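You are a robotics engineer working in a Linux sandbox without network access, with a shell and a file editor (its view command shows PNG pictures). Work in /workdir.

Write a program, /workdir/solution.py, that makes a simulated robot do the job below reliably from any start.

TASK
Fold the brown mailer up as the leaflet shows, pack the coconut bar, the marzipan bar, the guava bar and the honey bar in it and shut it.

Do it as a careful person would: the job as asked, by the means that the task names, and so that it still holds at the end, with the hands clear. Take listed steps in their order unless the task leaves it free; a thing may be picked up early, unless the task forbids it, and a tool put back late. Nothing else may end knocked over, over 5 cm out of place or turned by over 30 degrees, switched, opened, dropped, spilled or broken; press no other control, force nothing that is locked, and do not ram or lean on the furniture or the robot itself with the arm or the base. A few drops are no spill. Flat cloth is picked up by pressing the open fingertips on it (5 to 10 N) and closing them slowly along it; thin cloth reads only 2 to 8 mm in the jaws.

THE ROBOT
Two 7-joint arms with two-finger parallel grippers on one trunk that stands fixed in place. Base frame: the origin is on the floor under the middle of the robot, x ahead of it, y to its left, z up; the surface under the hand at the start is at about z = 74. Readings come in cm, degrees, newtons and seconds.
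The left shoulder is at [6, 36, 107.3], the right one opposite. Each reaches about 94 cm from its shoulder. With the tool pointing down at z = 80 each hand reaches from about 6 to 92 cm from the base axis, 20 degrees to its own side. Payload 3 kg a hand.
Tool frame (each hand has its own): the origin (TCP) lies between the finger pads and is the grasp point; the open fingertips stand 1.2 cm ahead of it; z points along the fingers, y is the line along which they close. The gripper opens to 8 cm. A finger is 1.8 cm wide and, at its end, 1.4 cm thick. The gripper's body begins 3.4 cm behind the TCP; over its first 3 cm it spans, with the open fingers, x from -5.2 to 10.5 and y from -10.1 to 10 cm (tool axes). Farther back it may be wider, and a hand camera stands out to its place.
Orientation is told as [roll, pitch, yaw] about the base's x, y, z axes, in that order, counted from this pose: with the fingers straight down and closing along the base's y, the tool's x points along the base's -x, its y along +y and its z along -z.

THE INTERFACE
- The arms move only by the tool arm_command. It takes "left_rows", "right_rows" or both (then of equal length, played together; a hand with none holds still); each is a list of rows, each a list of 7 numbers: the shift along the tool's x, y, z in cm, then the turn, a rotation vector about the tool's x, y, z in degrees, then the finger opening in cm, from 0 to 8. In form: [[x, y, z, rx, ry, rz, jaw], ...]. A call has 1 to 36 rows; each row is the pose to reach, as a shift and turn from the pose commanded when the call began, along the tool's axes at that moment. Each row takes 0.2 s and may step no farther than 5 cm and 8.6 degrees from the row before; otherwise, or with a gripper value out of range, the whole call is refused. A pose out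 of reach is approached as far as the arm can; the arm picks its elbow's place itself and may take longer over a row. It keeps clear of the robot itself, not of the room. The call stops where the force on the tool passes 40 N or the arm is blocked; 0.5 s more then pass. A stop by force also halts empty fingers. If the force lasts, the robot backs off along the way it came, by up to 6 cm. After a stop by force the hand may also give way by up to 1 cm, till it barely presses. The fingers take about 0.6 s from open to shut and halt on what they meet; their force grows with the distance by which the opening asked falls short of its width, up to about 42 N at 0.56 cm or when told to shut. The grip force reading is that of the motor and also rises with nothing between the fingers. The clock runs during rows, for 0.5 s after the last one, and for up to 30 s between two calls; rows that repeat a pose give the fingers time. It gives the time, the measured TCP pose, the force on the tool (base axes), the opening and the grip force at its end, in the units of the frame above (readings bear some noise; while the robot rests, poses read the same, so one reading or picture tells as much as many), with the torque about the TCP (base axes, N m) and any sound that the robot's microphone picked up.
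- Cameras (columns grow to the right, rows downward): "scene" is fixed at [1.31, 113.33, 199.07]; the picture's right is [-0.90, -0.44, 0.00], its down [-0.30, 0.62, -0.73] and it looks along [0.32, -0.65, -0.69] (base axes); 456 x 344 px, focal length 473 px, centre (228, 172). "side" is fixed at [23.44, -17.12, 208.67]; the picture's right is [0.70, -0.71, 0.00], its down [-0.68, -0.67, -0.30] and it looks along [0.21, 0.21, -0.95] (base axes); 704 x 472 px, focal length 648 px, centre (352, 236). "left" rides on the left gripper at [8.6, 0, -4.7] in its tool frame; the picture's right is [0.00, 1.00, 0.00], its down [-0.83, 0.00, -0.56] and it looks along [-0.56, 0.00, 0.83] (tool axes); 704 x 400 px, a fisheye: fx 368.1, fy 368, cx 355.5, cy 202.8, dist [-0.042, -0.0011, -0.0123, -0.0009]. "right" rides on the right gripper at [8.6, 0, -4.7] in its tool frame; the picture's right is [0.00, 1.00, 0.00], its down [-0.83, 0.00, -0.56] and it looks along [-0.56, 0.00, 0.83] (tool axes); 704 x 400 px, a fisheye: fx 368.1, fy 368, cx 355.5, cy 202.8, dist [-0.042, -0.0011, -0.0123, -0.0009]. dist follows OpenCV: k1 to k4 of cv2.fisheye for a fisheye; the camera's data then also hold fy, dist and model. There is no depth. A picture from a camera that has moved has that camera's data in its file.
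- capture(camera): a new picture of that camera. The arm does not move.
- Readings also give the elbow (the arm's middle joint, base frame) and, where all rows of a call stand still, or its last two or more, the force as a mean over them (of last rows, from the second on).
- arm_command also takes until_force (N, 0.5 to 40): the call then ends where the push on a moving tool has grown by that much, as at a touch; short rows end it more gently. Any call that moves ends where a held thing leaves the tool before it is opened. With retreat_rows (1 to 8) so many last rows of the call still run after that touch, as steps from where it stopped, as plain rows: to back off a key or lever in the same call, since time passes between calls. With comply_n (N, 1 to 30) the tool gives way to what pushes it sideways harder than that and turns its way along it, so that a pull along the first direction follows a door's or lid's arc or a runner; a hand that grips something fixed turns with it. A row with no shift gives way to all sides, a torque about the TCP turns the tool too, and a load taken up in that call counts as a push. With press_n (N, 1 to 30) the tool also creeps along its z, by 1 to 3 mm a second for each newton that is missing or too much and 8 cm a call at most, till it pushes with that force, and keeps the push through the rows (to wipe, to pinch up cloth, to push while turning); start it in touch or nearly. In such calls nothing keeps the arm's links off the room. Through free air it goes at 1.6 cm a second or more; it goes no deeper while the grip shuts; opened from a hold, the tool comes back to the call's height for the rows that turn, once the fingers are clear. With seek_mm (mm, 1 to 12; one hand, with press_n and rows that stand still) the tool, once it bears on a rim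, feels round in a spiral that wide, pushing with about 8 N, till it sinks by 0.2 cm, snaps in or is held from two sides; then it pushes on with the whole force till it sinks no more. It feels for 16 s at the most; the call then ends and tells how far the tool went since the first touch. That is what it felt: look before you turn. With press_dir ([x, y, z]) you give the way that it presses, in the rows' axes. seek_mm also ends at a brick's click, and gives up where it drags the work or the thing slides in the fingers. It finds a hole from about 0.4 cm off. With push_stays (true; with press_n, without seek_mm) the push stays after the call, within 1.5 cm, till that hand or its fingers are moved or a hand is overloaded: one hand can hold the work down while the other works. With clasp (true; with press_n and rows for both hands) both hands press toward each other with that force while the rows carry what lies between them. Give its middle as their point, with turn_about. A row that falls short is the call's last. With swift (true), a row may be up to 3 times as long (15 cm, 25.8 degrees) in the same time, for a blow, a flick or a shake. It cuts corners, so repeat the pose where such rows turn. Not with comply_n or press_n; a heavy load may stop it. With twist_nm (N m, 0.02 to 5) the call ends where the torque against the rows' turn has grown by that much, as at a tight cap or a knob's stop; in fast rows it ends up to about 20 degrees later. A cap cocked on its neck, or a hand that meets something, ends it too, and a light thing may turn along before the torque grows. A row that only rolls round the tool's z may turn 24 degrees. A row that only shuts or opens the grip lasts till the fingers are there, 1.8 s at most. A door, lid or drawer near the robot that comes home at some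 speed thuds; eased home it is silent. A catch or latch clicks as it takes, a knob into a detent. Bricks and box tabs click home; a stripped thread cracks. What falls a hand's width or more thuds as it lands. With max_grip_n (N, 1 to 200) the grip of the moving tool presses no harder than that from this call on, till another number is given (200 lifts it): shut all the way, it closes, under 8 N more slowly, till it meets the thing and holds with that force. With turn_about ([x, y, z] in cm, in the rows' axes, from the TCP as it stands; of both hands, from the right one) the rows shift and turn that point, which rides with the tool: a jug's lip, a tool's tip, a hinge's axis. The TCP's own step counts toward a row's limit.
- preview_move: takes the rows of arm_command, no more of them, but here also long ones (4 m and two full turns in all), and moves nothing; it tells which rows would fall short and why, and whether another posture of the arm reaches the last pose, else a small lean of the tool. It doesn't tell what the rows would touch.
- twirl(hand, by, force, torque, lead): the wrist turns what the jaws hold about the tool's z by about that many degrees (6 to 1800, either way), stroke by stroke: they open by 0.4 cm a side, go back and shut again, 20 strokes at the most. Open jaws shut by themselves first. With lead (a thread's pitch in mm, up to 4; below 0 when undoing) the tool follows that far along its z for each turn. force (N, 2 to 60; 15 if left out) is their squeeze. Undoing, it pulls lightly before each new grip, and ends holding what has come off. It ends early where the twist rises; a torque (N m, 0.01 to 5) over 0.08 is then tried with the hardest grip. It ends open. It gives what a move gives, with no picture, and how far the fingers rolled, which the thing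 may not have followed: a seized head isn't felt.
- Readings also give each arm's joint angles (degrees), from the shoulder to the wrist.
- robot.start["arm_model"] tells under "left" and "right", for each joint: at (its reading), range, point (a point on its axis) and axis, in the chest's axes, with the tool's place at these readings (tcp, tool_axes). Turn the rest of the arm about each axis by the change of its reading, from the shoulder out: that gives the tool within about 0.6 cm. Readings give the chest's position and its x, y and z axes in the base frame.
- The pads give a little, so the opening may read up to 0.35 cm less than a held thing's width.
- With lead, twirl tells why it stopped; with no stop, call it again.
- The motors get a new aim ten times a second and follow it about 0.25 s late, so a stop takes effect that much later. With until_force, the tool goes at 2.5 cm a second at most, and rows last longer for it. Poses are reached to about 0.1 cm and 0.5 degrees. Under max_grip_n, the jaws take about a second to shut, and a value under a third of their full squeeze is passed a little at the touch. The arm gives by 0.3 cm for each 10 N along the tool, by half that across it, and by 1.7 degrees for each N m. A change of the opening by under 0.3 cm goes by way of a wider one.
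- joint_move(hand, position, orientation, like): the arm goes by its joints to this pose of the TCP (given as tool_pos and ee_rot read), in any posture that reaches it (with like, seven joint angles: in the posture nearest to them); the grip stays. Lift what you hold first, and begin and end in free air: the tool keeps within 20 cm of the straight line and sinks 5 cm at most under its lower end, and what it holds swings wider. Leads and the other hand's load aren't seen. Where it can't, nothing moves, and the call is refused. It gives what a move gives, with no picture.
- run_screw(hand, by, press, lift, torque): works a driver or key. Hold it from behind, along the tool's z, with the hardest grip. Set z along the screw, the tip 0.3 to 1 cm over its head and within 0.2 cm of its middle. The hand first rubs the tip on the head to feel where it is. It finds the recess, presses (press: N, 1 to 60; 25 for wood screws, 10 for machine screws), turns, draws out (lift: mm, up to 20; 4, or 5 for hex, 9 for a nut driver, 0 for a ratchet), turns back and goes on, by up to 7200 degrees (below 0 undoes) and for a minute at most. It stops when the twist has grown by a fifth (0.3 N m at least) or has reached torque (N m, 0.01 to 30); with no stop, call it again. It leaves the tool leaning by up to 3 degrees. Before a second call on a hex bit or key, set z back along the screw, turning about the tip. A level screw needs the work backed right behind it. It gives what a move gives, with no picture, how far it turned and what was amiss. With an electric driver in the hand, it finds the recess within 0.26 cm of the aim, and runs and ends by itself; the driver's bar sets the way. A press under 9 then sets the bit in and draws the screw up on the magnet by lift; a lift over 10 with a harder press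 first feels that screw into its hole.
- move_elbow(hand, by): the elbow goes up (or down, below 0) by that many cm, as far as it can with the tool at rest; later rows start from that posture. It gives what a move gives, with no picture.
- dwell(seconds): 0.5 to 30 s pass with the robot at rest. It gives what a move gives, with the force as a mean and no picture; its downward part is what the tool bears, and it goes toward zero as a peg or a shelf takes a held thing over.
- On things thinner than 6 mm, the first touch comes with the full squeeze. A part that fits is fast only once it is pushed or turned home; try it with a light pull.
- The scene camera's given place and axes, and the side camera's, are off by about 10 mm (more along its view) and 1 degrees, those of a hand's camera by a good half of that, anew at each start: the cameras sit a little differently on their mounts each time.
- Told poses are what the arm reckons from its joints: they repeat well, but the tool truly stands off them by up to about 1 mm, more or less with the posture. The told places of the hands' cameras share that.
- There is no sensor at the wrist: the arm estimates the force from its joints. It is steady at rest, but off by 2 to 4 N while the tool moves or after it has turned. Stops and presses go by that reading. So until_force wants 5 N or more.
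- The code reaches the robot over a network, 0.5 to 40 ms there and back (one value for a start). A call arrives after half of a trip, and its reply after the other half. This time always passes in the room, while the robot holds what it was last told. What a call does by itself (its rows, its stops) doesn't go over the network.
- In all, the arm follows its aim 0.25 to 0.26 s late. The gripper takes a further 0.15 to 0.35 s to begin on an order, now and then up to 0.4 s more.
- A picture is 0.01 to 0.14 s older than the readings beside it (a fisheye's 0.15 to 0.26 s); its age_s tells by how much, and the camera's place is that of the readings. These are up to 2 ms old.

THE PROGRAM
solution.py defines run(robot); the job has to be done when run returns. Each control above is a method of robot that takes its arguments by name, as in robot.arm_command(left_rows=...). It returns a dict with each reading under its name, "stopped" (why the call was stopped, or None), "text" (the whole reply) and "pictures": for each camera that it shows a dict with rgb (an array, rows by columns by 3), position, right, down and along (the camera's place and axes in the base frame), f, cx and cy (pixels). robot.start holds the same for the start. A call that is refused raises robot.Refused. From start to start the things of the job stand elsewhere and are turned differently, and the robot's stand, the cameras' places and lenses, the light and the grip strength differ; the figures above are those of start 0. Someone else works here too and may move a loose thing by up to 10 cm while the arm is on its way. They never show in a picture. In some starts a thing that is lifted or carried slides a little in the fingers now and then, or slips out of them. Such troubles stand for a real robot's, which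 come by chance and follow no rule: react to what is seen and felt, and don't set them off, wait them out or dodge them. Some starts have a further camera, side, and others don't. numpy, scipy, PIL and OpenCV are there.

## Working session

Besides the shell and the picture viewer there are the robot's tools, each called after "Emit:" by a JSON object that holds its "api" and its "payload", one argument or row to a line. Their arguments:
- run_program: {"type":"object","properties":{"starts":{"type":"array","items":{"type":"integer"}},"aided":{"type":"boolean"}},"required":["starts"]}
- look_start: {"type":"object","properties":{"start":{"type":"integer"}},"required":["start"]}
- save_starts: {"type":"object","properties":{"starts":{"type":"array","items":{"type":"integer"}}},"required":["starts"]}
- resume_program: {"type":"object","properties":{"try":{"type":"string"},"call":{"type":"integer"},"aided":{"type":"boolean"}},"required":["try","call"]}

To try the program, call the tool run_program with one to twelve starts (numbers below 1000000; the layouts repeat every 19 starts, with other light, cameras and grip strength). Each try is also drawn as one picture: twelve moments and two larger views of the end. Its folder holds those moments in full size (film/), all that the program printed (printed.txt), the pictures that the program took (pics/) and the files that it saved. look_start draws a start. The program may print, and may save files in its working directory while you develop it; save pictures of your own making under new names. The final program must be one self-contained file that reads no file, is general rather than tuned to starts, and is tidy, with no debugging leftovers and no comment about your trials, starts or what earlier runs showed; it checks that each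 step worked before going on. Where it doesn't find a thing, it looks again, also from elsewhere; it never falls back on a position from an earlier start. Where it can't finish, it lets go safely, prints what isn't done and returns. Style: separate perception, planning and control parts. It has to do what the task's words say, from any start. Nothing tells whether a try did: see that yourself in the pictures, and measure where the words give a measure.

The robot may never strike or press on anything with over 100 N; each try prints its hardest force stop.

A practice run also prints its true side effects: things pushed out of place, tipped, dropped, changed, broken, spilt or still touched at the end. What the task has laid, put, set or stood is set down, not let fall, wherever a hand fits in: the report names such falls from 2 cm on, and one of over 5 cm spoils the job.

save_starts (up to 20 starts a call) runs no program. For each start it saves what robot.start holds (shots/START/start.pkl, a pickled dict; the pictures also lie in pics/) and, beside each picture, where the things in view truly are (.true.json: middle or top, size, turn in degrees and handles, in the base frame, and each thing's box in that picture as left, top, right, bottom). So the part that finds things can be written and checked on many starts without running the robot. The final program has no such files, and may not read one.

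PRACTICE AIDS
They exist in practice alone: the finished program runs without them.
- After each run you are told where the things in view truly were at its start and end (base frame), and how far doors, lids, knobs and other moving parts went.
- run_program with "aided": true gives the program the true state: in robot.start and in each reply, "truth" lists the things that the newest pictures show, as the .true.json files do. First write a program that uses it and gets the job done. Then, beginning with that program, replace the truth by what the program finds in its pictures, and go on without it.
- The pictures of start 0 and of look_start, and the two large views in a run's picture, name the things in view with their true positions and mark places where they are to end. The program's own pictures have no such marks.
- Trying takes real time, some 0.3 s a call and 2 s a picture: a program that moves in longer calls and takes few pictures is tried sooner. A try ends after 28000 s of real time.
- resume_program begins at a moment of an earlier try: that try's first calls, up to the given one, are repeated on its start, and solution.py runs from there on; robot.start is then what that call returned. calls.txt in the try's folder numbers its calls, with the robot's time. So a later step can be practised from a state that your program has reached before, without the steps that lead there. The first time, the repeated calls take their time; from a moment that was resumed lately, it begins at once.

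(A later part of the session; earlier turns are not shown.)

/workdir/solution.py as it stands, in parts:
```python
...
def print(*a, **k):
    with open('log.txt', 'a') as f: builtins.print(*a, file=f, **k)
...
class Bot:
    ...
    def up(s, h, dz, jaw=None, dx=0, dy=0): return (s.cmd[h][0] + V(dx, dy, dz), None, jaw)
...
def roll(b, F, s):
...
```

View /workdir/v/a.png

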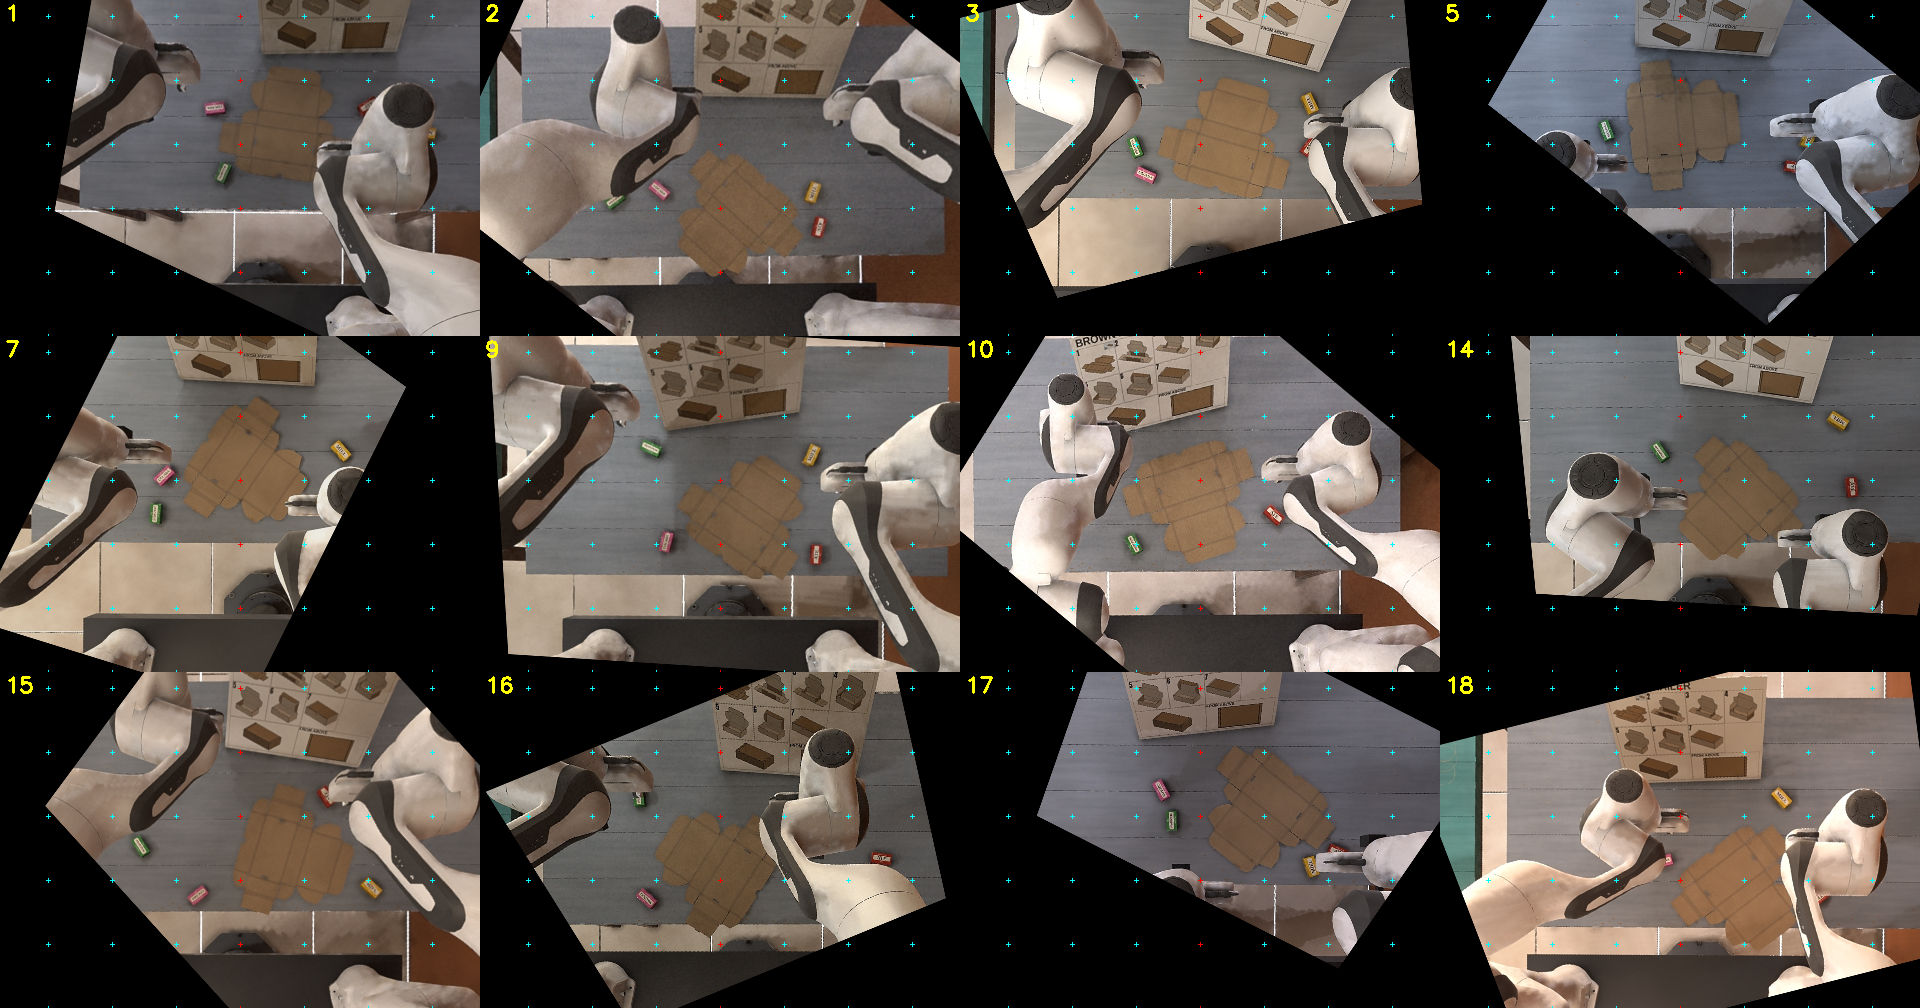

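View /workdir/v/b.png

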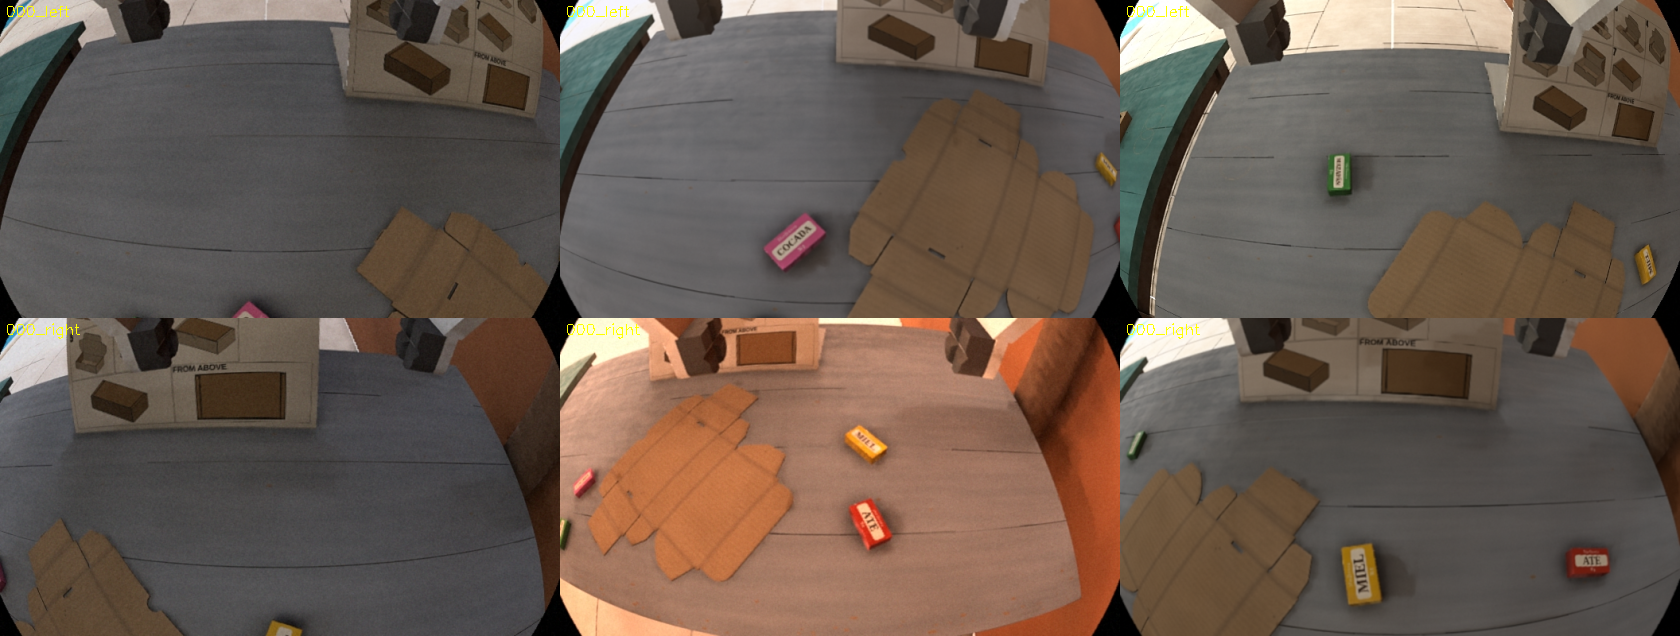

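```bash
mkdir -p /workdir/src && cd /workdir && cat > src/a_geometry.py <<'EOF'
"""Fold the brown mailer, pack the four bars in it and shut it.

The parts, in order: geometry (frames and the mailer's shape), perception (what the
hand cameras show), planning (hand paths, as plain data), control (playing paths on
the robot) and the job (steps, their checks and retries).

Lengths are in cm, angles in degrees. A frame lies on the table; the mailer's has its
origin in the middle of the base, x to the right, y toward the lid and z up.
"""
import itertools
import re
from collections import namedtuple

import cv2
import numpy as np
from scipy import ndimage
from scipy.optimize import least_squares
from scipy.spatial.transform import Rotation

LEFT, RIGHT = -1, 1
SIDES = (LEFT, RIGHT)
HAND = {LEFT: "left", RIGHT: "right"}

TABLE_Z = 74.0
FACING = -90.0          # yaw of a frame whose y points away from the robot
TIP = 1.2               # the fingertips stand this far ahead of the TCP
FINGER = 1.4            # a fingertip's thickness
HALF_FINGER = 0.9       # half its width
HALF_CARD = 0.15        # half the card's thickness
BASE_X, BASE_Y = 9.85, 5.15
WALL = 4.88             # from a wall's foot to its top crease
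LID = 9.72
BAR = (6.0, 3.2, 1.7)


class Trouble(Exception):
    """A step did not work out."""


# ----------------------------------------------------------------------------
# Geometry
# ----------------------------------------------------------------------------

Pose = namedtuple("Pose", "pos rot jaw")


def vec(*values):
    return np.array(values, float)


def unit(angle):
    return vec(np.cos(np.radians(angle)), np.sin(np.radians(angle)))


def turn(*rotvec):
    return Rotation.from_rotvec(rotvec, degrees=True).as_matrix()


def wrap(angle, period=360.0):
    return (angle + period / 2) % period - period / 2


def outward(side):
    """Heading that puts a hand's camera on that hand's own side."""
    return 90.0 * side - 90.0


class Frame:
    """A place and a yaw on the table."""

    def __init__(self, x, y, yaw):
        self.xy = vec(x, y)
        self.yaw = float(yaw)
        self.origin = vec(x, y, TABLE_Z)
        self.axes = turn(0, 0, yaw)

    def world(self, points):
        return np.asarray(points, float) @ self.axes.T + self.origin

    def local(self, points):
        return (np.asarray(points, float) - self.origin) @ self.axes

    def moved(self, x, y, yaw=0.0):
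        return Frame(*self.world((x, y, 0))[:2], self.yaw + yaw)

    def near(self, other, distance, angle):
        return (np.linalg.norm(self.xy - other.xy) < distance
                and abs(wrap(self.yaw - other.yaw)) < angle)

    def hand(self, point, heading, lean=(0, 0), using=(0, 0), jaw=None):
        """The hand pose that has the fingertip spot `using` (tool x, y) at `point`.

        `heading` is the direction from the fingers to the camera, and `lean` tips the
        wrist toward this frame's x and y. A jaw of None stays as it is.
        """
        rot = self.axes @ turn(-lean[1], lean[0], 0) @ turn(0, 0, heading) @ np.diag([1.0, -1, -1])
        return Pose(self.world(point) - rot @ vec(*using, TIP), rot, jaw)


Panel = namedtuple("Panel", "name parent hinge axis corners")


def cutting_pattern():
    """The flat mailer's panels, parents first; a positive fold turns a panel inward."""
    def both(half):
        return half + [(-x, y) for x, y in reversed(half)]

    def strip(x0, y0, x1, y1):
        return [(x0, -y0), (x1, -y1), (x1, y1), (x0, y0)]

    ear = [(9.5, 5.4), (14.25, 5.4), (14.25, 8.4), (11.7, 9.8), (9.5, 9.8)]
    wing = [(8.7, 10.3), (10, 10.7), (11.2, 12), (12.5, 14.3), (12.6, 17.8), (8.7, 19.1)]
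    tuck = [(8.2, 19.75), (8.2, 22.05), (7.93, 23.05), (7.2, 23.78), (6.2, 24.05)]
    panels = [
        Panel("base", None, (0, 0), (1, 0), both([(BASE_X, -BASE_Y), (BASE_X, BASE_Y)])),
        Panel("front", "base", (0, -BASE_Y), (-1, 0), both([(9.5, -10), (9.5, -BASE_Y)])),
        Panel("back", "base", (0, BASE_Y), (1, 0), both([(9.5, BASE_Y), (9.5, 10.03)])),
        Panel("lid", "back", (0, 10.03), (1, 0), both([(8.7, 10.03), (8.7, 19.75)])),
        Panel("tuck", "lid", (0, 19.75), (1, 0), both(tuck)),
    ]
    for side in SIDES:
        for name, parent, corners in (
                ("front ear", "front", [(x, -y) for x, y in reversed(ear)]),
                ("back ear", "back", ear),
                ("wing", "lid", wing),
                ("outer", "base", strip(BASE_X, 5.3, 14.7, 5.3)),
                ("top", ("outer", side), strip(14.7, 5.3, 15.4, 4.85)),
                ("inner", ("top", side), strip(15.4, 4.85, 20.1, 4.6))):
            mirrored = [(side * x, y) for x, y in corners][::side]
            panels.append(Panel((name, side), parent, (side * corners[0][0], 0), (0, -side), mirrored))
    return panels


def rim_samples(corners, spacing=1.0):
    """Points along a counter-clockwise outline, and the outline's direction at each."""
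    points, directions = [], []
    for start, end in zip(np.array(corners, float), np.roll(corners, -1, axis=0)):
        length = np.linalg.norm(end - start)
        count = int(np.ceil(length / spacing))
        for share in np.r_[0, np.arange(0.5, count) / count]:
            points.append([*(start + share * (end - start)), HALF_CARD])
            directions.append([*(end - start) / length, 0])
    return np.array(points), np.array(directions)


PANELS = cutting_pattern()
RIMS = [rim_samples(panel.corners) for panel in PANELS]
RIM_ENDS = np.cumsum([len(points) for points, _ in RIMS])[:-1]


class Mailer:
    """Where the mailer lies and how far each of its creases is folded."""

    def __init__(self, frame, folds=()):
        self.frame = frame
        self.folds = {panel.name: 0.0 for panel in PANELS}
        self.folds.update(folds)

    def placed(self, frame):
        return Mailer(frame, self.folds)

    def folded(self, folds):
        return Mailer(self.frame, {**self.folds, **folds})

    def rims(self):
        """Points on all panel rims, the rims' directions and the panels' normals."""
        placing = {None: (self.frame.axes, self.frame.origin)}
        parts = []
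        for panel, (points, directions) in zip(PANELS, RIMS):
            axes, origin = placing[panel.parent]
            fold = turn(*vec(*panel.axis, 0) * self.folds[panel.name])
            hinge = vec(*panel.hinge, HALF_CARD)
            axes, origin = axes @ fold, origin + axes @ (hinge - fold @ hinge)
            placing[panel.name] = axes, origin
            parts.append((points @ axes.T + origin, directions @ axes.T,
                          np.tile(axes[:, 2], (len(points), 1))))
        return [np.concatenate(column) for column in zip(*parts)]
EOF
cat > src/d_control.py <<'EOF'


# ----------------------------------------------------------------------------
# Control
# ----------------------------------------------------------------------------

FINGERS_DOWN = np.diag([-1.0, 1, -1])
ROWS_PER_CALL = 36
LEAST_SPIN = {LEFT: -180.0, RIGHT: -125.0}


def lean_and_spin(rot, side):
    """Split a hand's orientation, with the spin counted within that wrist's range."""
    axis = np.cross(rot[:, 2], [0, 0, 1])
    size = np.linalg.norm(axis)
    lean = axis / max(size, 1e-9) * np.degrees(np.arctan2(size, -rot[2, 2]))
    x = turn(*lean).T @ rot[:, 0]
    spin = np.degrees(np.arctan2(-x[1], -x[0]))
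    return vec(lean[0], lean[1], (spin - LEAST_SPIN[side]) % 360 + LEAST_SPIN[side])


def pose_numbers(pose, side):
    return np.r_[pose.pos, lean_and_spin(pose.rot, side), pose.jaw]


def numbers_pose(n):
    return Pose(n[:3], turn(n[3], n[4], 0) @ turn(0, 0, n[5]) @ FINGERS_DOWN, n[6])


def command_row(start, pose):
    shift = start.rot.T @ (pose.pos - start.pos)
    rotvec = Rotation.from_matrix(start.rot.T @ pose.rot).as_rotvec(degrees=True)
    return [float(value) for value in (*shift, *rotvec, np.clip(pose.jaw, 0, 8))]


class Arms:
    """Plays planned moves and keeps track of what each hand was last told."""

    def __init__(self, robot):
        self.robot = robot
        self.reading = robot.start
        self.aim = {side: self.pose(side) for side in SIDES}
        self.clicks = 0

    def width(self, side):
        return float(self.reading[HAND[side] + "_gripper_width"])

    def force(self, side):
        return vec(*self.reading[HAND[side] + "_force"])

    def pose(self, side):
        rot = Rotation.from_euler("xyz", self.reading[HAND[side] + "_ee_rot"], degrees=True)
        return Pose(vec(*self.reading[HAND[side] + "_tool_pos"]),
                    rot.as_matrix() @ FINGERS_DOWN, self.width(side))

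    def do(self, *moves):
        """Play moves in turn; False if a guarded one touched something and ended them."""
        for move in moves:
            if not self._play(self._rows(move), move.options):
                return False
            if move.settle:
                self._adopt(move.paths)
        return True

    def _adopt(self, sides):
        for side in sides:
            self.aim[side] = self.pose(side)._replace(jaw=self.aim[side].jaw)

    def _rows(self, move):
        """Cut a move's legs into rows; the hands pass their waypoints together."""
        now = {side: pose_numbers(self.aim[side], side) for side in move.paths}
        rows = {side: [] for side in move.paths}
        for leg in range(max(map(len, move.paths.values()))):
            goal = {}
            for side, path in move.paths.items():
                pose = path[min(leg, len(path) - 1)]
                jaw = now[side][6] if pose.jaw is None else pose.jaw
                goal[side] = pose_numbers(pose._replace(jaw=jaw), side)
            changes = np.array([goal[side] - now[side] for side in goal])
            count = int(np.ceil(max(1, np.linalg.norm(changes[:, :3], axis=1).max() / move.step,
                                    np.linalg.norm(changes[:, 3:6], axis=1).max() / move.swing)))
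            for side in goal:
                rows[side] += map(numbers_pose, np.linspace(now[side], goal[side], count + 1)[1:])
            now = goal
        wait = max(move.wait, 2 * move.settle)
        return {side: poses + poses[-1:] * wait for side, poses in rows.items()}

    def _play(self, rows, options):
        while any(rows.values()):
            sent = {side: poses[:ROWS_PER_CALL] for side, poses in rows.items()}
            before = dict(self.aim)
            self.reading = self.robot.arm_command(**options, **{
                HAND[side] + "_rows": [command_row(before[side], pose) for pose in poses]
                for side, poses in sent.items()})
            self.aim.update({side: poses[-1] for side, poses in sent.items()})
            text, stopped = self.reading["text"], self.reading["stopped"]
            self.clicks += "click" in text
            if stopped:
                self._adopt(SIDES)
                if "left the tool" not in stopped:
                    if "until_force" in options:
                        return False
                    raise Trouble("the arm was stopped: " + stopped)
                # Card that springs off a finger ends the call too and relaxes both
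                # hands, so the idle hand is sent back to its aim with the other rows.
                row = re.search(r"stopped in row (\d+)", text)
                done = int(row.group(1)) if row else ROWS_PER_CALL
                rows = {side: poses[done:] or poses[-1:] for side, poses in rows.items()}
                count = max(map(len, rows.values()))
                rows = {side: rows.get(side, [before[side]] * count) for side in SIDES}
                continue
            for side, poses in sent.items():
                if re.search(HAND[side] + r" hand[^\n]*short by", text):
                    self._adopt([side])
                    last = len(rows[side]) <= ROWS_PER_CALL
                    if last and np.linalg.norm(self.aim[side].pos - poses[-1].pos) > 1.0:
                        raise Trouble(f"the {HAND[side]} hand could not reach its place")
            rows = {side: poses[ROWS_PER_CALL:] for side, poses in rows.items()}
        return True
EOF
cat > /tmp/t.py <<'EOF'

class Move:
    def __init__(self, paths, step=4.0, swing=7.3, wait=0, settle=False, **options):
        self.paths = {side: [path] if isinstance(path, Pose) else list(path) for side, path in paths.items()}
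        self.step, self.swing, self.wait, self.settle = step, swing, wait, settle
        self.options = options
import pickle
def run(robot):
    a=Arms(robot); W=Frame(50,0,-90); D=[]; T={}
    def snap(tag):
        for s in SIDES:
            r=robot.capture(camera=HAND[s]); D.append((tag,s,r['pictures'][HAND[s]],r.get('truth'),r[HAND[s]+'_joint angles']))
            T.update({t['name']:t for t in r['truth']})
        pickle.dump(D,open('views.pkl','wb'))
    a.do(Move({s:W.hand((20*s,-2,32),-90,(0,22),jaw=8) for s in SIDES},settle=True)); snap('B')
    a.do(Move({s:W.hand((24*s,0,34),outward(s)) for s in SIDES},settle=True)); snap('A')
    m=T['brown mailer']; C=Frame(*Frame(*m['centre'][:2],m['yaw']).moved(0,3).xy*.7+.3*W.xy,-90)
    a.do(Move({s:C.hand((14*s,0,18),outward(s)) for s in SIDES},settle=True)); snap('C')
    a.do(Move({s:C.hand((15*s,-7,14),45*s-90) for s in SIDES},settle=True)); snap('D')
EOF
cat src/a_geometry.py src/d_control.py /tmp/t.py > solution.py; python -c "import solution as s; print(len(s.Mailer(s.Frame(0,0,0)).rims()[0]))"
```

```text
640
```

Emit:
{"api": "run_program", "payload": {
  "starts": [0,1,2,3,5,7,9,10,14,16,17,18],
  "aided": true
}}

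```text
start 0: the program crashed; ended at 2 s after 2 calls; force stops 0; side effects: none; picture: runs/039_start0/film.png
truly, at the start (base frame, cm): brown mailer middle [46.9, 6.9, 74.1], turned -70.0 degrees; coconut bar middle [59.1, 29.3, 74.8], turned 174.0 degrees; brown mailer inside top [47.3, 7.1, 74.3], turned -70.0 degrees; marzipan bar middle [47.0, 33.0, 74.8], turned 114.0 degrees; guava bar middle [51.0, -27.0, 74.8], turned 122.0 degrees; honey bar middle [74.7, -16.6, 74.8], turned -131.0 degrees; brown mailer left back ear middle [49.8, 20.5, 74.1], turned to 0.0 degrees (shut 90.0, open 0.0); brown mailer left lid wing middle [57.5, 22.0, 74.1], turned to 0.0 degrees (shut 90.0, open 0.0); brown mailer left inner wall middle [40.7, 23.6, 74.1], turned to 0.0 degrees (shut 90.0, open 0.0); brown mailer left wall top middle [41.6, 21.1, 74.1], turned to 0.0 degrees (shut 90.0, open 0.0); brown mailer left outer wall middle [42.6, 18.5, 74.1], turned to -0.0 degrees (shut 90.0, open 0.0); brown mailer right inner wall middle [53.1, -9.7, 74.1], turned to 0.0 degrees (shut 90.0, open 0.0); brown mailer right wall top middle [52.2, -7.2, 74.1], turned to 0.0 degrees (shut 90.0, open 0.0); brown mailer left front ear middle [35.8, 15.3, 74.1], turned to -0.0 degrees (shut 90.0, open 0.0); brown mailer back wall middle [54.0, 9.6, 74.1], turned to -0.0 degrees (shut 90.0, open 0.0); brown mailer lid middle [61.0, 12.2, 74.1], turned to -0.0 degrees (shut 90.0, open 0.0)
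truly, at the end (base frame, cm): brown mailer middle [46.9, 6.9, 74.1], turned -70.0 degrees; coconut bar middle [59.1, 29.3, 74.8], turned 174.0 degrees; brown mailer inside top [47.3, 7.1, 74.3], turned -70.0 degrees; marzipan bar middle [47.0, 33.0, 74.8], turned 114.0 degrees; guava bar middle [51.0, -27.0, 74.8], turned 122.0 degrees; honey bar middle [74.7, -16.6, 74.8], turned -131.0 degrees; brown mailer left back ear middle [49.8, 20.5, 74.1], turned to 0.0 degrees (shut 90.0, open 0.0); brown mailer left outer wall middle [42.6, 18.5, 74.1], turned to -0.0 degrees (shut 90.0, open 0.0); brown mailer left wall top middle [41.6, 21.1, 74.1], turned to 0.0 degrees (shut 90.0, open 0.0); brown mailer left inner wall middle [40.7, 23.6, 74.1], turned to 0.0 degrees (shut 90.0, open 0.0); brown mailer left lid wing middle [57.5, 22.0, 74.1], turned to 0.0 degrees (shut 90.0, open 0.0); brown mailer right inner wall middle [53.1, -9.7, 74.1], turned to 0.0 degrees (shut 90.0, open 0.0); brown mailer back wall middle [54.0, 9.6, 74.1], turned to -0.0 degrees (shut 90.0, open 0.0); brown mailer right wall top middle [52.2, -7.2, 74.1], turned to 0.0 degrees (shut 90.0, open 0.0); brown mailer left front ear middle [35.8, 15.3, 74.1], turned to -0.0 degrees (shut 90.0, open 0.0); brown mailer right front ear middle [44.0, -6.6, 74.1], turned to -0.0 degrees (shut 90.0, open 0.0)
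truly, parts that move: brown mailer left back ear turns from 90 (shut) to 0 (open) degrees: 0 at the start, 0 to 0 on the way, 0 at the end; brown mailer left lid wing turns from 90 (shut) to 0 (open) degrees: 0 at the start, 0 to 0 on the way, 0 at the end; brown mailer left inner wall turns from 90 (shut) to 0 (open) degrees: 0 at the start, 0 to 0 on the way, 0 at the end; brown mailer left wall top turns from 90 (shut) to 0 (open) degrees: 0 at the start, 0 to 0 on the way, 0 at the end; brown mailer left outer wall turns from 90 (shut) to 0 (open) degrees: -0 at the start, -0 to -0 on the way, -0 at the end; brown mailer right inner wall turns from 90 (shut) to 0 (open) degrees: 0 at the start, 0 to 0 on the way, 0 at the end; brown mailer right wall top turns from 90 (shut) to 0 (open) degrees: 0 at the start, 0 to 0 on the way, 0 at the end; brown mailer left front ear turns from 90 (shut) to 0 (open) degrees: -0 at the start, -0 to -0 on the way, -0 at the end
Traceback (most recent call last):
  File "solution.py", line 311, in run
    a.do(Move({s:W.hand((20*s,-2,32),-90,(0,22),jaw=8) for s in SIDES},settle=True)); snap('B')
                                                                                      ~~~~^^^^^
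  File "solution.py", line 308, in snap
    r=robot.capture(camera=HAND[s]); D.append((tag,s,r['pictures'][HAND[s]],r.get('truth'),r[HAND[s]+'_joint angles']))
                                                                                           ~^^^^^^^^^^^^^^^^^^^^^^^^^
KeyError: 'left_joint angles'

start 1: the program crashed; ended at 2 s after 2 calls; force stops 0; side effects: none; picture: runs/039_start1/film.png
truly, at the start (base frame, cm): brown mailer middle [59.7, -13.2, 74.1], turned -98.0 degrees; coconut bar middle [70.9, 8.3, 74.8], turned 97.0 degrees; brown mailer inside top [60.1, -13.3, 74.3], turned -98.0 degrees; marzipan bar middle [50.9, 5.7, 74.8], turned 156.0 degrees; guava bar middle [71.9, -39.1, 74.8], turned -56.0 degrees; honey bar middle [63.7, -56.6, 74.8], turned 81.0 degrees; brown mailer right front ear middle [50.7, -23.8, 74.1], turned to -0.0 degrees (shut 90.0, open 0.0); brown mailer right inner wall middle [57.2, -30.8, 74.1], turned to 0.0 degrees (shut 90.0, open 0.0); brown mailer right wall top middle [57.6, -28.1, 74.1], turned to 0.0 degrees (shut 90.0, open 0.0); brown mailer right outer wall middle [58.0, -25.4, 74.1], turned to -0.0 degrees (shut 90.0, open 0.0); brown mailer left inner wall middle [62.1, 4.4, 74.1], turned to 0.0 degrees (shut 90.0, open 0.0); brown mailer front wall middle [52.2, -12.2, 74.1], turned to 0.0 degrees (shut 90.0, open 0.0); brown mailer left wall top middle [61.7, 1.7, 74.1], turned to 0.0 degrees (shut 90.0, open 0.0); brown mailer right back ear middle [65.5, -25.8, 74.1], turned to 0.0 degrees (shut 90.0, open 0.0); brown mailer left outer wall middle [61.4, -1.0, 74.1], turned to -0.0 degrees (shut 90.0, open 0.0); brown mailer left front ear middle [53.9, -0.6, 74.1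], turned to -0.0 degrees (shut 90.0, open 0.0)
truly, at the end (base frame, cm): brown mailer middle [59.7, -13.2, 74.1], turned -98.0 degrees; coconut bar middle [70.9, 8.3, 74.8], turned 97.0 degrees; brown mailer inside top [60.1, -13.3, 74.3], turned -98.0 degrees; marzipan bar middle [50.9, 5.7, 74.8], turned 156.0 degrees; guava bar middle [71.9, -39.1, 74.8], turned -56.0 degrees; honey bar middle [63.7, -56.6, 74.8], turned 81.0 degrees; brown mailer right front ear middle [50.7, -23.8, 74.1], turned to -0.0 degrees (shut 90.0, open 0.0); brown mailer front wall middle [52.2, -12.2, 74.1], turned to 0.0 degrees (shut 90.0, open 0.0); brown mailer right outer wall middle [58.0, -25.4, 74.1], turned to -0.0 degrees (shut 90.0, open 0.0); brown mailer right wall top middle [57.6, -28.1, 74.1], turned to 0.0 degrees (shut 90.0, open 0.0); brown mailer right inner wall middle [57.2, -30.8, 74.1], turned to 0.0 degrees (shut 90.0, open 0.0); brown mailer right back ear middle [65.5, -25.8, 74.1], turned to 0.0 degrees (shut 90.0, open 0.0); brown mailer back wall middle [67.2, -14.2, 74.1], turned to -0.0 degrees (shut 90.0, open 0.0); brown mailer left front ear middle [53.9, -0.6, 74.1], turned to -0.0 degrees (shut 90.0, open 0.0); brown mailer left inner wall middle [62.1, 4.4, 74.1], turned to 0.0 degrees (shut 90.0, open 0.0); brown mailer left wall top middle [61.7, 1.7, 74.1], turned to 0.0 degrees (shut 90.0, open 0.0)
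truly, parts that move: brown mailer right front ear turns from 90 (shut) to 0 (open) degrees: -0 at the start, -0 to -0 on the way, -0 at the end; brown mailer right inner wall turns from 90 (shut) to 0 (open) degrees: 0 at the start, 0 to 0 on the way, 0 at the end; brown mailer right wall top turns from 90 (shut) to 0 (open) degrees: 0 at the start, 0 to 0 on the way, 0 at the end; brown mailer right outer wall turns from 90 (shut) to 0 (open) degrees: -0 at the start, -0 to -0 on the way, -0 at the end; brown mailer left inner wall turns from 90 (shut) to 0 (open) degrees: 0 at the start, 0 to 0 on the way, 0 at the end; brown mailer front wall turns from 90 (shut) to 0 (open) degrees: 0 at the start, 0 to 0 on the way, 0 at the end; brown mailer left wall top turns from 90 (shut) to 0 (open) degrees: 0 at the start, 0 to 0 on the way, 0 at the end; brown mailer right back ear turns from 90 (shut) to 0 (open) degrees: 0 at the start, 0 to 0 on the way, 0 at the end
Traceback (most recent call last):
  File "solution.py", line 311, in run
    a.do(Move({s:W.hand((20*s,-2,32),-90,(0,22),jaw=8) for s in SIDES},settle=True)); snap('B')
                                                                                      ~~~~^^^^^
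  File "solution.py", line 308, in snap
    r=robot.capture(camera=HAND[s]); D.append((tag,s,r['pictures'][HAND[s]],r.get('truth'),r[HAND[s]+'_joint angles']))
                                                                                           ~^^^^^^^^^^^^^^^^^^^^^^^^^
KeyError: 'left_joint angles'

start 2: the program crashed; ended at 2 s after 2 calls; force stops 0; side effects: none; picture: runs/039_start2/film.png
truly, at the start (base frame, cm): brown mailer middle [41.3, -8.8, 74.1], turned 48.0 degrees; coconut bar middle [45.4, 18.2, 74.8], turned -131.0 degrees; brown mailer inside top [41.0, -8.5, 74.3], turned 48.0 degrees; marzipan bar middle [42.6, 32.0, 74.8], turned -54.0 degrees; guava bar middle [33.6, -31.0, 74.8], turned 166.0 degrees; honey bar middle [44.3, -29.1, 74.8], turned -20.0 degrees; brown mailer right inner wall middle [53.3, 4.3, 74.1], turned to 0.0 degrees (shut 90.0, open 0.0); brown mailer right wall top middle [51.5, 2.3, 74.1], turned to -0.0 degrees (shut 90.0, open 0.0); brown mailer right back ear middle [43.7, 4.9, 74.1], turned to 0.0 degrees (shut 90.0, open 0.0); brown mailer right outer wall middle [49.6, 0.3, 74.1], turned to -0.0 degrees (shut 90.0, open 0.0); brown mailer right lid wing middle [37.2, 9.1, 74.1], turned to 0.0 degrees (shut 90.0, open 0.0); brown mailer left front ear middle [38.9, -22.5, 74.1], turned to -0.0 degrees (shut 90.0, open 0.0); brown mailer front wall middle [46.9, -13.9, 74.1], turned to 0.0 degrees (shut 90.0, open 0.0); brown mailer right front ear middle [54.7, -5.2, 74.1], turned to -0.0 degrees (shut 90.0, open 0.0); brown mailer left outer wall middle [33.0, -17.9, 74.1], turned to -0.0 degrees (shut 90.0, open 0.0); brown mailer left wall top middle [31.1, -19.9, 74.1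], turned to 0.0 degrees (shut 90.0, open 0.0)
truly, at the end (base frame, cm): brown mailer middle [41.3, -8.8, 74.1], turned 48.0 degrees; coconut bar middle [45.4, 18.2, 74.8], turned -131.0 degrees; brown mailer inside top [41.0, -8.5, 74.3], turned 48.0 degrees; marzipan bar middle [42.6, 32.0, 74.8], turned -54.0 degrees; guava bar middle [33.6, -31.0, 74.8], turned 166.0 degrees; honey bar middle [44.3, -29.1, 74.8], turned -20.0 degrees; brown mailer front wall middle [46.9, -13.9, 74.1], turned to 0.0 degrees (shut 90.0, open 0.0); brown mailer left front ear middle [38.9, -22.5, 74.1], turned to -0.0 degrees (shut 90.0, open 0.0); brown mailer left outer wall middle [33.0, -17.9, 74.1], turned to -0.0 degrees (shut 90.0, open 0.0); brown mailer right lid wing middle [37.2, 9.1, 74.1], turned to 0.0 degrees (shut 90.0, open 0.0); brown mailer right back ear middle [43.7, 4.9, 74.1], turned to 0.0 degrees (shut 90.0, open 0.0); brown mailer right front ear middle [54.7, -5.2, 74.1], turned to -0.0 degrees (shut 90.0, open 0.0); brown mailer right inner wall middle [53.3, 4.3, 74.1], turned to 0.0 degrees (shut 90.0, open 0.0); brown mailer left wall top middle [31.1, -19.9, 74.1], turned to 0.0 degrees (shut 90.0, open 0.0); brown mailer right wall top middle [51.5, 2.3, 74.1], turned to -0.0 degrees (shut 90.0, open 0.0); brown mailer left inner wall middle [29.3, -21.9, 74.1], turned to 0.0 degrees (shut 90.0, open 0.0)
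truly, parts that move: brown mailer right inner wall turns from 90 (shut) to 0 (open) degrees: 0 at the start, 0 to 0 on the way, 0 at the end; brown mailer right wall top turns from 90 (shut) to 0 (open) degrees: -0 at the start, -0 to -0 on the way, -0 at the end; brown mailer right back ear turns from 90 (shut) to 0 (open) degrees: 0 at the start, 0 to 0 on the way, 0 at the end; brown mailer right outer wall turns from 90 (shut) to 0 (open) degrees: -0 at the start, -0 to -0 on the way, -0 at the end; brown mailer right lid wing turns from 90 (shut) to 0 (open) degrees: 0 at the start, 0 to 0 on the way, 0 at the end; brown mailer left front ear turns from 90 (shut) to 0 (open) degrees: -0 at the start, -0 to -0 on the way, -0 at the end; brown mailer front wall turns from 90 (shut) to 0 (open) degrees: 0 at the start, 0 to 0 on the way, 0 at the end; brown mailer right front ear turns from 90 (shut) to 0 (open) degrees: -0 at the start, -0 to -0 on the way, -0 at the end
Traceback (most recent call last):
  File "solution.py", line 311, in run
    a.do(Move({s:W.hand((20*s,-2,32),-90,(0,22),jaw=8) for s in SIDES},settle=True)); snap('B')
                                                                                      ~~~~^^^^^
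  File "solution.py", line 308, in snap
    r=robot.capture(camera=HAND[s]); D.append((tag,s,r['pictures'][HAND[s]],r.get('truth'),r[HAND[s]+'_joint angles']))
                                                                                           ~^^^^^^^^^^^^^^^^^^^^^^^^^
KeyError: 'left_joint angles'

start 3: the program crashed; ended at 2 s after 2 calls; force stops 0; side effects: none; picture: runs/039_start3/film.png
truly, at the start (base frame, cm): brown mailer middle [57.6, -8.7, 74.1], turned -105.0 degrees; coconut bar middle [52.0, 15.3, 74.8], turned -114.0 degrees; brown mailer inside top [58.0, -8.8, 74.3], turned -105.0 degrees; marzipan bar middle [60.6, 18.6, 74.8], turned -159.0 degrees; guava bar middle [61.3, -35.2, 74.8], turned -36.0 degrees; honey bar middle [74.5, -35.2, 74.8], turned 25.0 degrees; brown mailer right inner wall middle [52.8, -25.8, 74.1], turned to 0.0 degrees (shut 90.0, open 0.0); brown mailer right wall top middle [53.6, -23.2, 74.1], turned to 0.0 degrees (shut 90.0, open 0.0); brown mailer right back ear middle [61.7, -21.9, 74.1], turned to 0.0 degrees (shut 90.0, open 0.0); brown mailer right outer wall middle [54.3, -20.5, 74.1], turned to -0.0 degrees (shut 90.0, open 0.0); brown mailer right lid wing middle [69.4, -22.8, 74.1], turned to 0.0 degrees (shut 90.0, open 0.0); brown mailer left inner wall middle [62.3, 8.5, 74.1], turned to 0.0 degrees (shut 90.0, open 0.0); brown mailer right front ear middle [47.3, -18.0, 74.1], turned to -0.0 degrees (shut 90.0, open 0.0); brown mailer left wall top middle [61.6, 5.9, 74.1], turned to 0.0 degrees (shut 90.0, open 0.0); brown mailer left outer wall middle [60.9, 3.2, 74.1], turned to -0.0 degrees (shut 90.0, open 0.0); brown mailer left back ear middle [67.9,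 0.6, 74.1], turned to 0.0 degrees (shut 90.0, open 0.0)
truly, at the end (base frame, cm): brown mailer middle [57.6, -8.7, 74.1], turned -105.0 degrees; coconut bar middle [52.0, 15.3, 74.8], turned -114.0 degrees; brown mailer inside top [58.0, -8.8, 74.3], turned -105.0 degrees; marzipan bar middle [60.6, 18.6, 74.8], turned -159.0 degrees; guava bar middle [61.3, -35.2, 74.8], turned -36.0 degrees; honey bar middle [74.5, -35.2, 74.8], turned 25.0 degrees; brown mailer right front ear middle [47.3, -18.0, 74.1], turned to -0.0 degrees (shut 90.0, open 0.0); brown mailer right outer wall middle [54.3, -20.5, 74.1], turned to -0.0 degrees (shut 90.0, open 0.0); brown mailer right wall top middle [53.6, -23.2, 74.1], turned to 0.0 degrees (shut 90.0, open 0.0); brown mailer right inner wall middle [52.8, -25.8, 74.1], turned to 0.0 degrees (shut 90.0, open 0.0); brown mailer right back ear middle [61.7, -21.9, 74.1], turned to 0.0 degrees (shut 90.0, open 0.0); brown mailer front wall middle [50.3, -6.7, 74.1], turned to 0.0 degrees (shut 90.0, open 0.0); brown mailer left front ear middle [53.5, 4.6, 74.1], turned to -0.0 degrees (shut 90.0, open 0.0); brown mailer left inner wall middle [62.3, 8.5, 74.1], turned to 0.0 degrees (shut 90.0, open 0.0); brown mailer back wall middle [64.9, -10.7, 74.1], turned to -0.0 degrees (shut 90.0, open 0.0); brown mailer left wall top middle [61.6, 5.9, 74.1], turned to 0.0 degrees (shut 90.0, open 0.0)
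truly, parts that move: brown mailer right inner wall turns from 90 (shut) to 0 (open) degrees: 0 at the start, 0 to 0 on the way, 0 at the end; brown mailer right wall top turns from 90 (shut) to 0 (open) degrees: 0 at the start, 0 to 0 on the way, 0 at the end; brown mailer right back ear turns from 90 (shut) to 0 (open) degrees: 0 at the start, 0 to 0 on the way, 0 at the end; brown mailer right outer wall turns from 90 (shut) to 0 (open) degrees: -0 at the start, -0 to -0 on the way, -0 at the end; brown mailer right lid wing turns from 90 (shut) to 0 (open) degrees: 0 at the start, 0 to 0 on the way, 0 at the end; brown mailer left inner wall turns from 90 (shut) to 0 (open) degrees: 0 at the start, 0 to 0 on the way, 0 at the end; brown mailer right front ear turns from 90 (shut) to 0 (open) degrees: -0 at the start, -0 to -0 on the way, -0 at the end; brown mailer left wall top turns from 90 (shut) to 0 (open) degrees: 0 at the start, 0 to 0 on the way, 0 at the end
Traceback (most recent call last):
  File "solution.py", line 311, in run
    a.do(Move({s:W.hand((20*s,-2,32),-90,(0,22),jaw=8) for s in SIDES},settle=True)); snap('B')
                                                                                      ~~~~^^^^^
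  File "solution.py", line 308, in snap
    r=robot.capture(camera=HAND[s]); D.append((tag,s,r['pictures'][HAND[s]],r.get('truth'),r[HAND[s]+'_joint angles']))
                                                                                           ~^^^^^^^^^^^^^^^^^^^^^^^^^
KeyError: 'left_joint angles'

start 5: the program crashed; ended at 2 s after 2 calls; force stops 0; side effects: none; picture: runs/039_start5/film.png
truly, at the start (base frame, cm): brown mailer middle [65.9, 6.4, 74.1], turned -174.0 degrees; coconut bar middle [56.0, 33.3, 74.8], turned 46.0 degrees; brown mailer inside top [66.0, 6.0, 74.3], turned -174.0 degrees; marzipan bar middle [64.3, 23.5, 74.8], turned 21.0 degrees; guava bar middle [52.6, -34.8, 74.8], turned 80.0 degrees; honey bar middle [61.7, -39.2, 74.8], turned -24.0 degrees; brown mailer right front ear middle [53.5, 12.7, 74.1], turned to -0.0 degrees (shut 90.0, open 0.0); brown mailer front wall middle [65.2, 13.9, 74.1], turned to 0.0 degrees (shut 90.0, open 0.0); brown mailer tuck flap middle [68.1, -15.6, 74.1], turned to -0.0 degrees (shut 90.0, open 0.0); brown mailer right outer wall middle [53.7, 5.2, 74.1], turned to -0.0 degrees (shut 90.0, open 0.0); brown mailer right wall top middle [50.9, 4.9, 74.1], turned to 0.0 degrees (shut 90.0, open 0.0); brown mailer right inner wall middle [48.2, 4.7, 74.1], turned to 0.0 degrees (shut 90.0, open 0.0); brown mailer right lid wing middle [57.0, -9.7, 74.1], turned to 0.0 degrees (shut 90.0, open 0.0); brown mailer lid middle [67.4, -8.6, 74.1], turned to -0.0 degrees (shut 90.0, open 0.0); brown mailer left front ear middle [76.8, 15.0, 74.1], turned to -0.0 degrees (shut 90.0, open 0.0); brown mailer right back ear middle [55.0, -2.2, 74.1], turned to 0.0 degrees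 (shut 90.0, open 0.0)
truly, at the end (base frame, cm): brown mailer middle [65.9, 6.4, 74.1], turned -174.0 degrees; coconut bar middle [56.0, 33.3, 74.8], turned 46.0 degrees; brown mailer inside top [66.0, 6.0, 74.3], turned -174.0 degrees; marzipan bar middle [64.3, 23.5, 74.8], turned 21.0 degrees; guava bar middle [52.6, -34.8, 74.8], turned 80.0 degrees; honey bar middle [61.7, -39.2, 74.8], turned -24.0 degrees; brown mailer right front ear middle [53.5, 12.7, 74.1], turned to -0.0 degrees (shut 90.0, open 0.0); brown mailer right lid wing middle [57.0, -9.7, 74.1], turned to 0.0 degrees (shut 90.0, open 0.0); brown mailer right wall top middle [50.9, 4.9, 74.1], turned to 0.0 degrees (shut 90.0, open 0.0); brown mailer right inner wall middle [48.2, 4.7, 74.1], turned to 0.0 degrees (shut 90.0, open 0.0); brown mailer right outer wall middle [53.7, 5.2, 74.1], turned to -0.0 degrees (shut 90.0, open 0.0); brown mailer front wall middle [65.2, 13.9, 74.1], turned to 0.0 degrees (shut 90.0, open 0.0); brown mailer right back ear middle [55.0, -2.2, 74.1], turned to 0.0 degrees (shut 90.0, open 0.0); brown mailer tuck flap middle [68.1, -15.6, 74.1], turned to -0.0 degrees (shut 90.0, open 0.0); brown mailer lid middle [67.4, -8.6, 74.1], turned to -0.0 degrees (shut 90.0, open 0.0); brown mailer back wall middle [66.7, -1.2, 74.1], turned to -0.0 degrees (shut 90.0, open 0.0)
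truly, parts that move: brown mailer right front ear turns from 90 (shut) to 0 (open) degrees: -0 at the start, -0 to -0 on the way, -0 at the end; brown mailer front wall turns from 90 (shut) to 0 (open) degrees: 0 at the start, 0 to 0 on the way, 0 at the end; brown mailer tuck flap turns from 90 (shut) to 0 (open) degrees: -0 at the start, -0 to -0 on the way, -0 at the end; brown mailer right outer wall turns from 90 (shut) to 0 (open) degrees: -0 at the start, -0 to -0 on the way, -0 at the end; brown mailer right wall top turns from 90 (shut) to 0 (open) degrees: 0 at the start, 0 to 0 on the way, 0 at the end; brown mailer right inner wall turns from 90 (shut) to 0 (open) degrees: 0 at the start, 0 to 0 on the way, 0 at the end; brown mailer right lid wing turns from 90 (shut) to 0 (open) degrees: 0 at the start, 0 to 0 on the way, 0 at the end; brown mailer lid turns from 90 (shut) to 0 (open) degrees: -0 at the start, -0 to -0 on the way, -0 at the end
Traceback (most recent call last):
  File "solution.py", line 311, in run
    a.do(Move({s:W.hand((20*s,-2,32),-90,(0,22),jaw=8) for s in SIDES},settle=True)); snap('B')
                                                                                      ~~~~^^^^^
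  File "solution.py", line 308, in snap
    r=robot.capture(camera=HAND[s]); D.append((tag,s,r['pictures'][HAND[s]],r.get('truth'),r[HAND[s]+'_joint angles']))
                                                                                           ~^^^^^^^^^^^^^^^^^^^^^^^^^
KeyError: 'left_joint angles'

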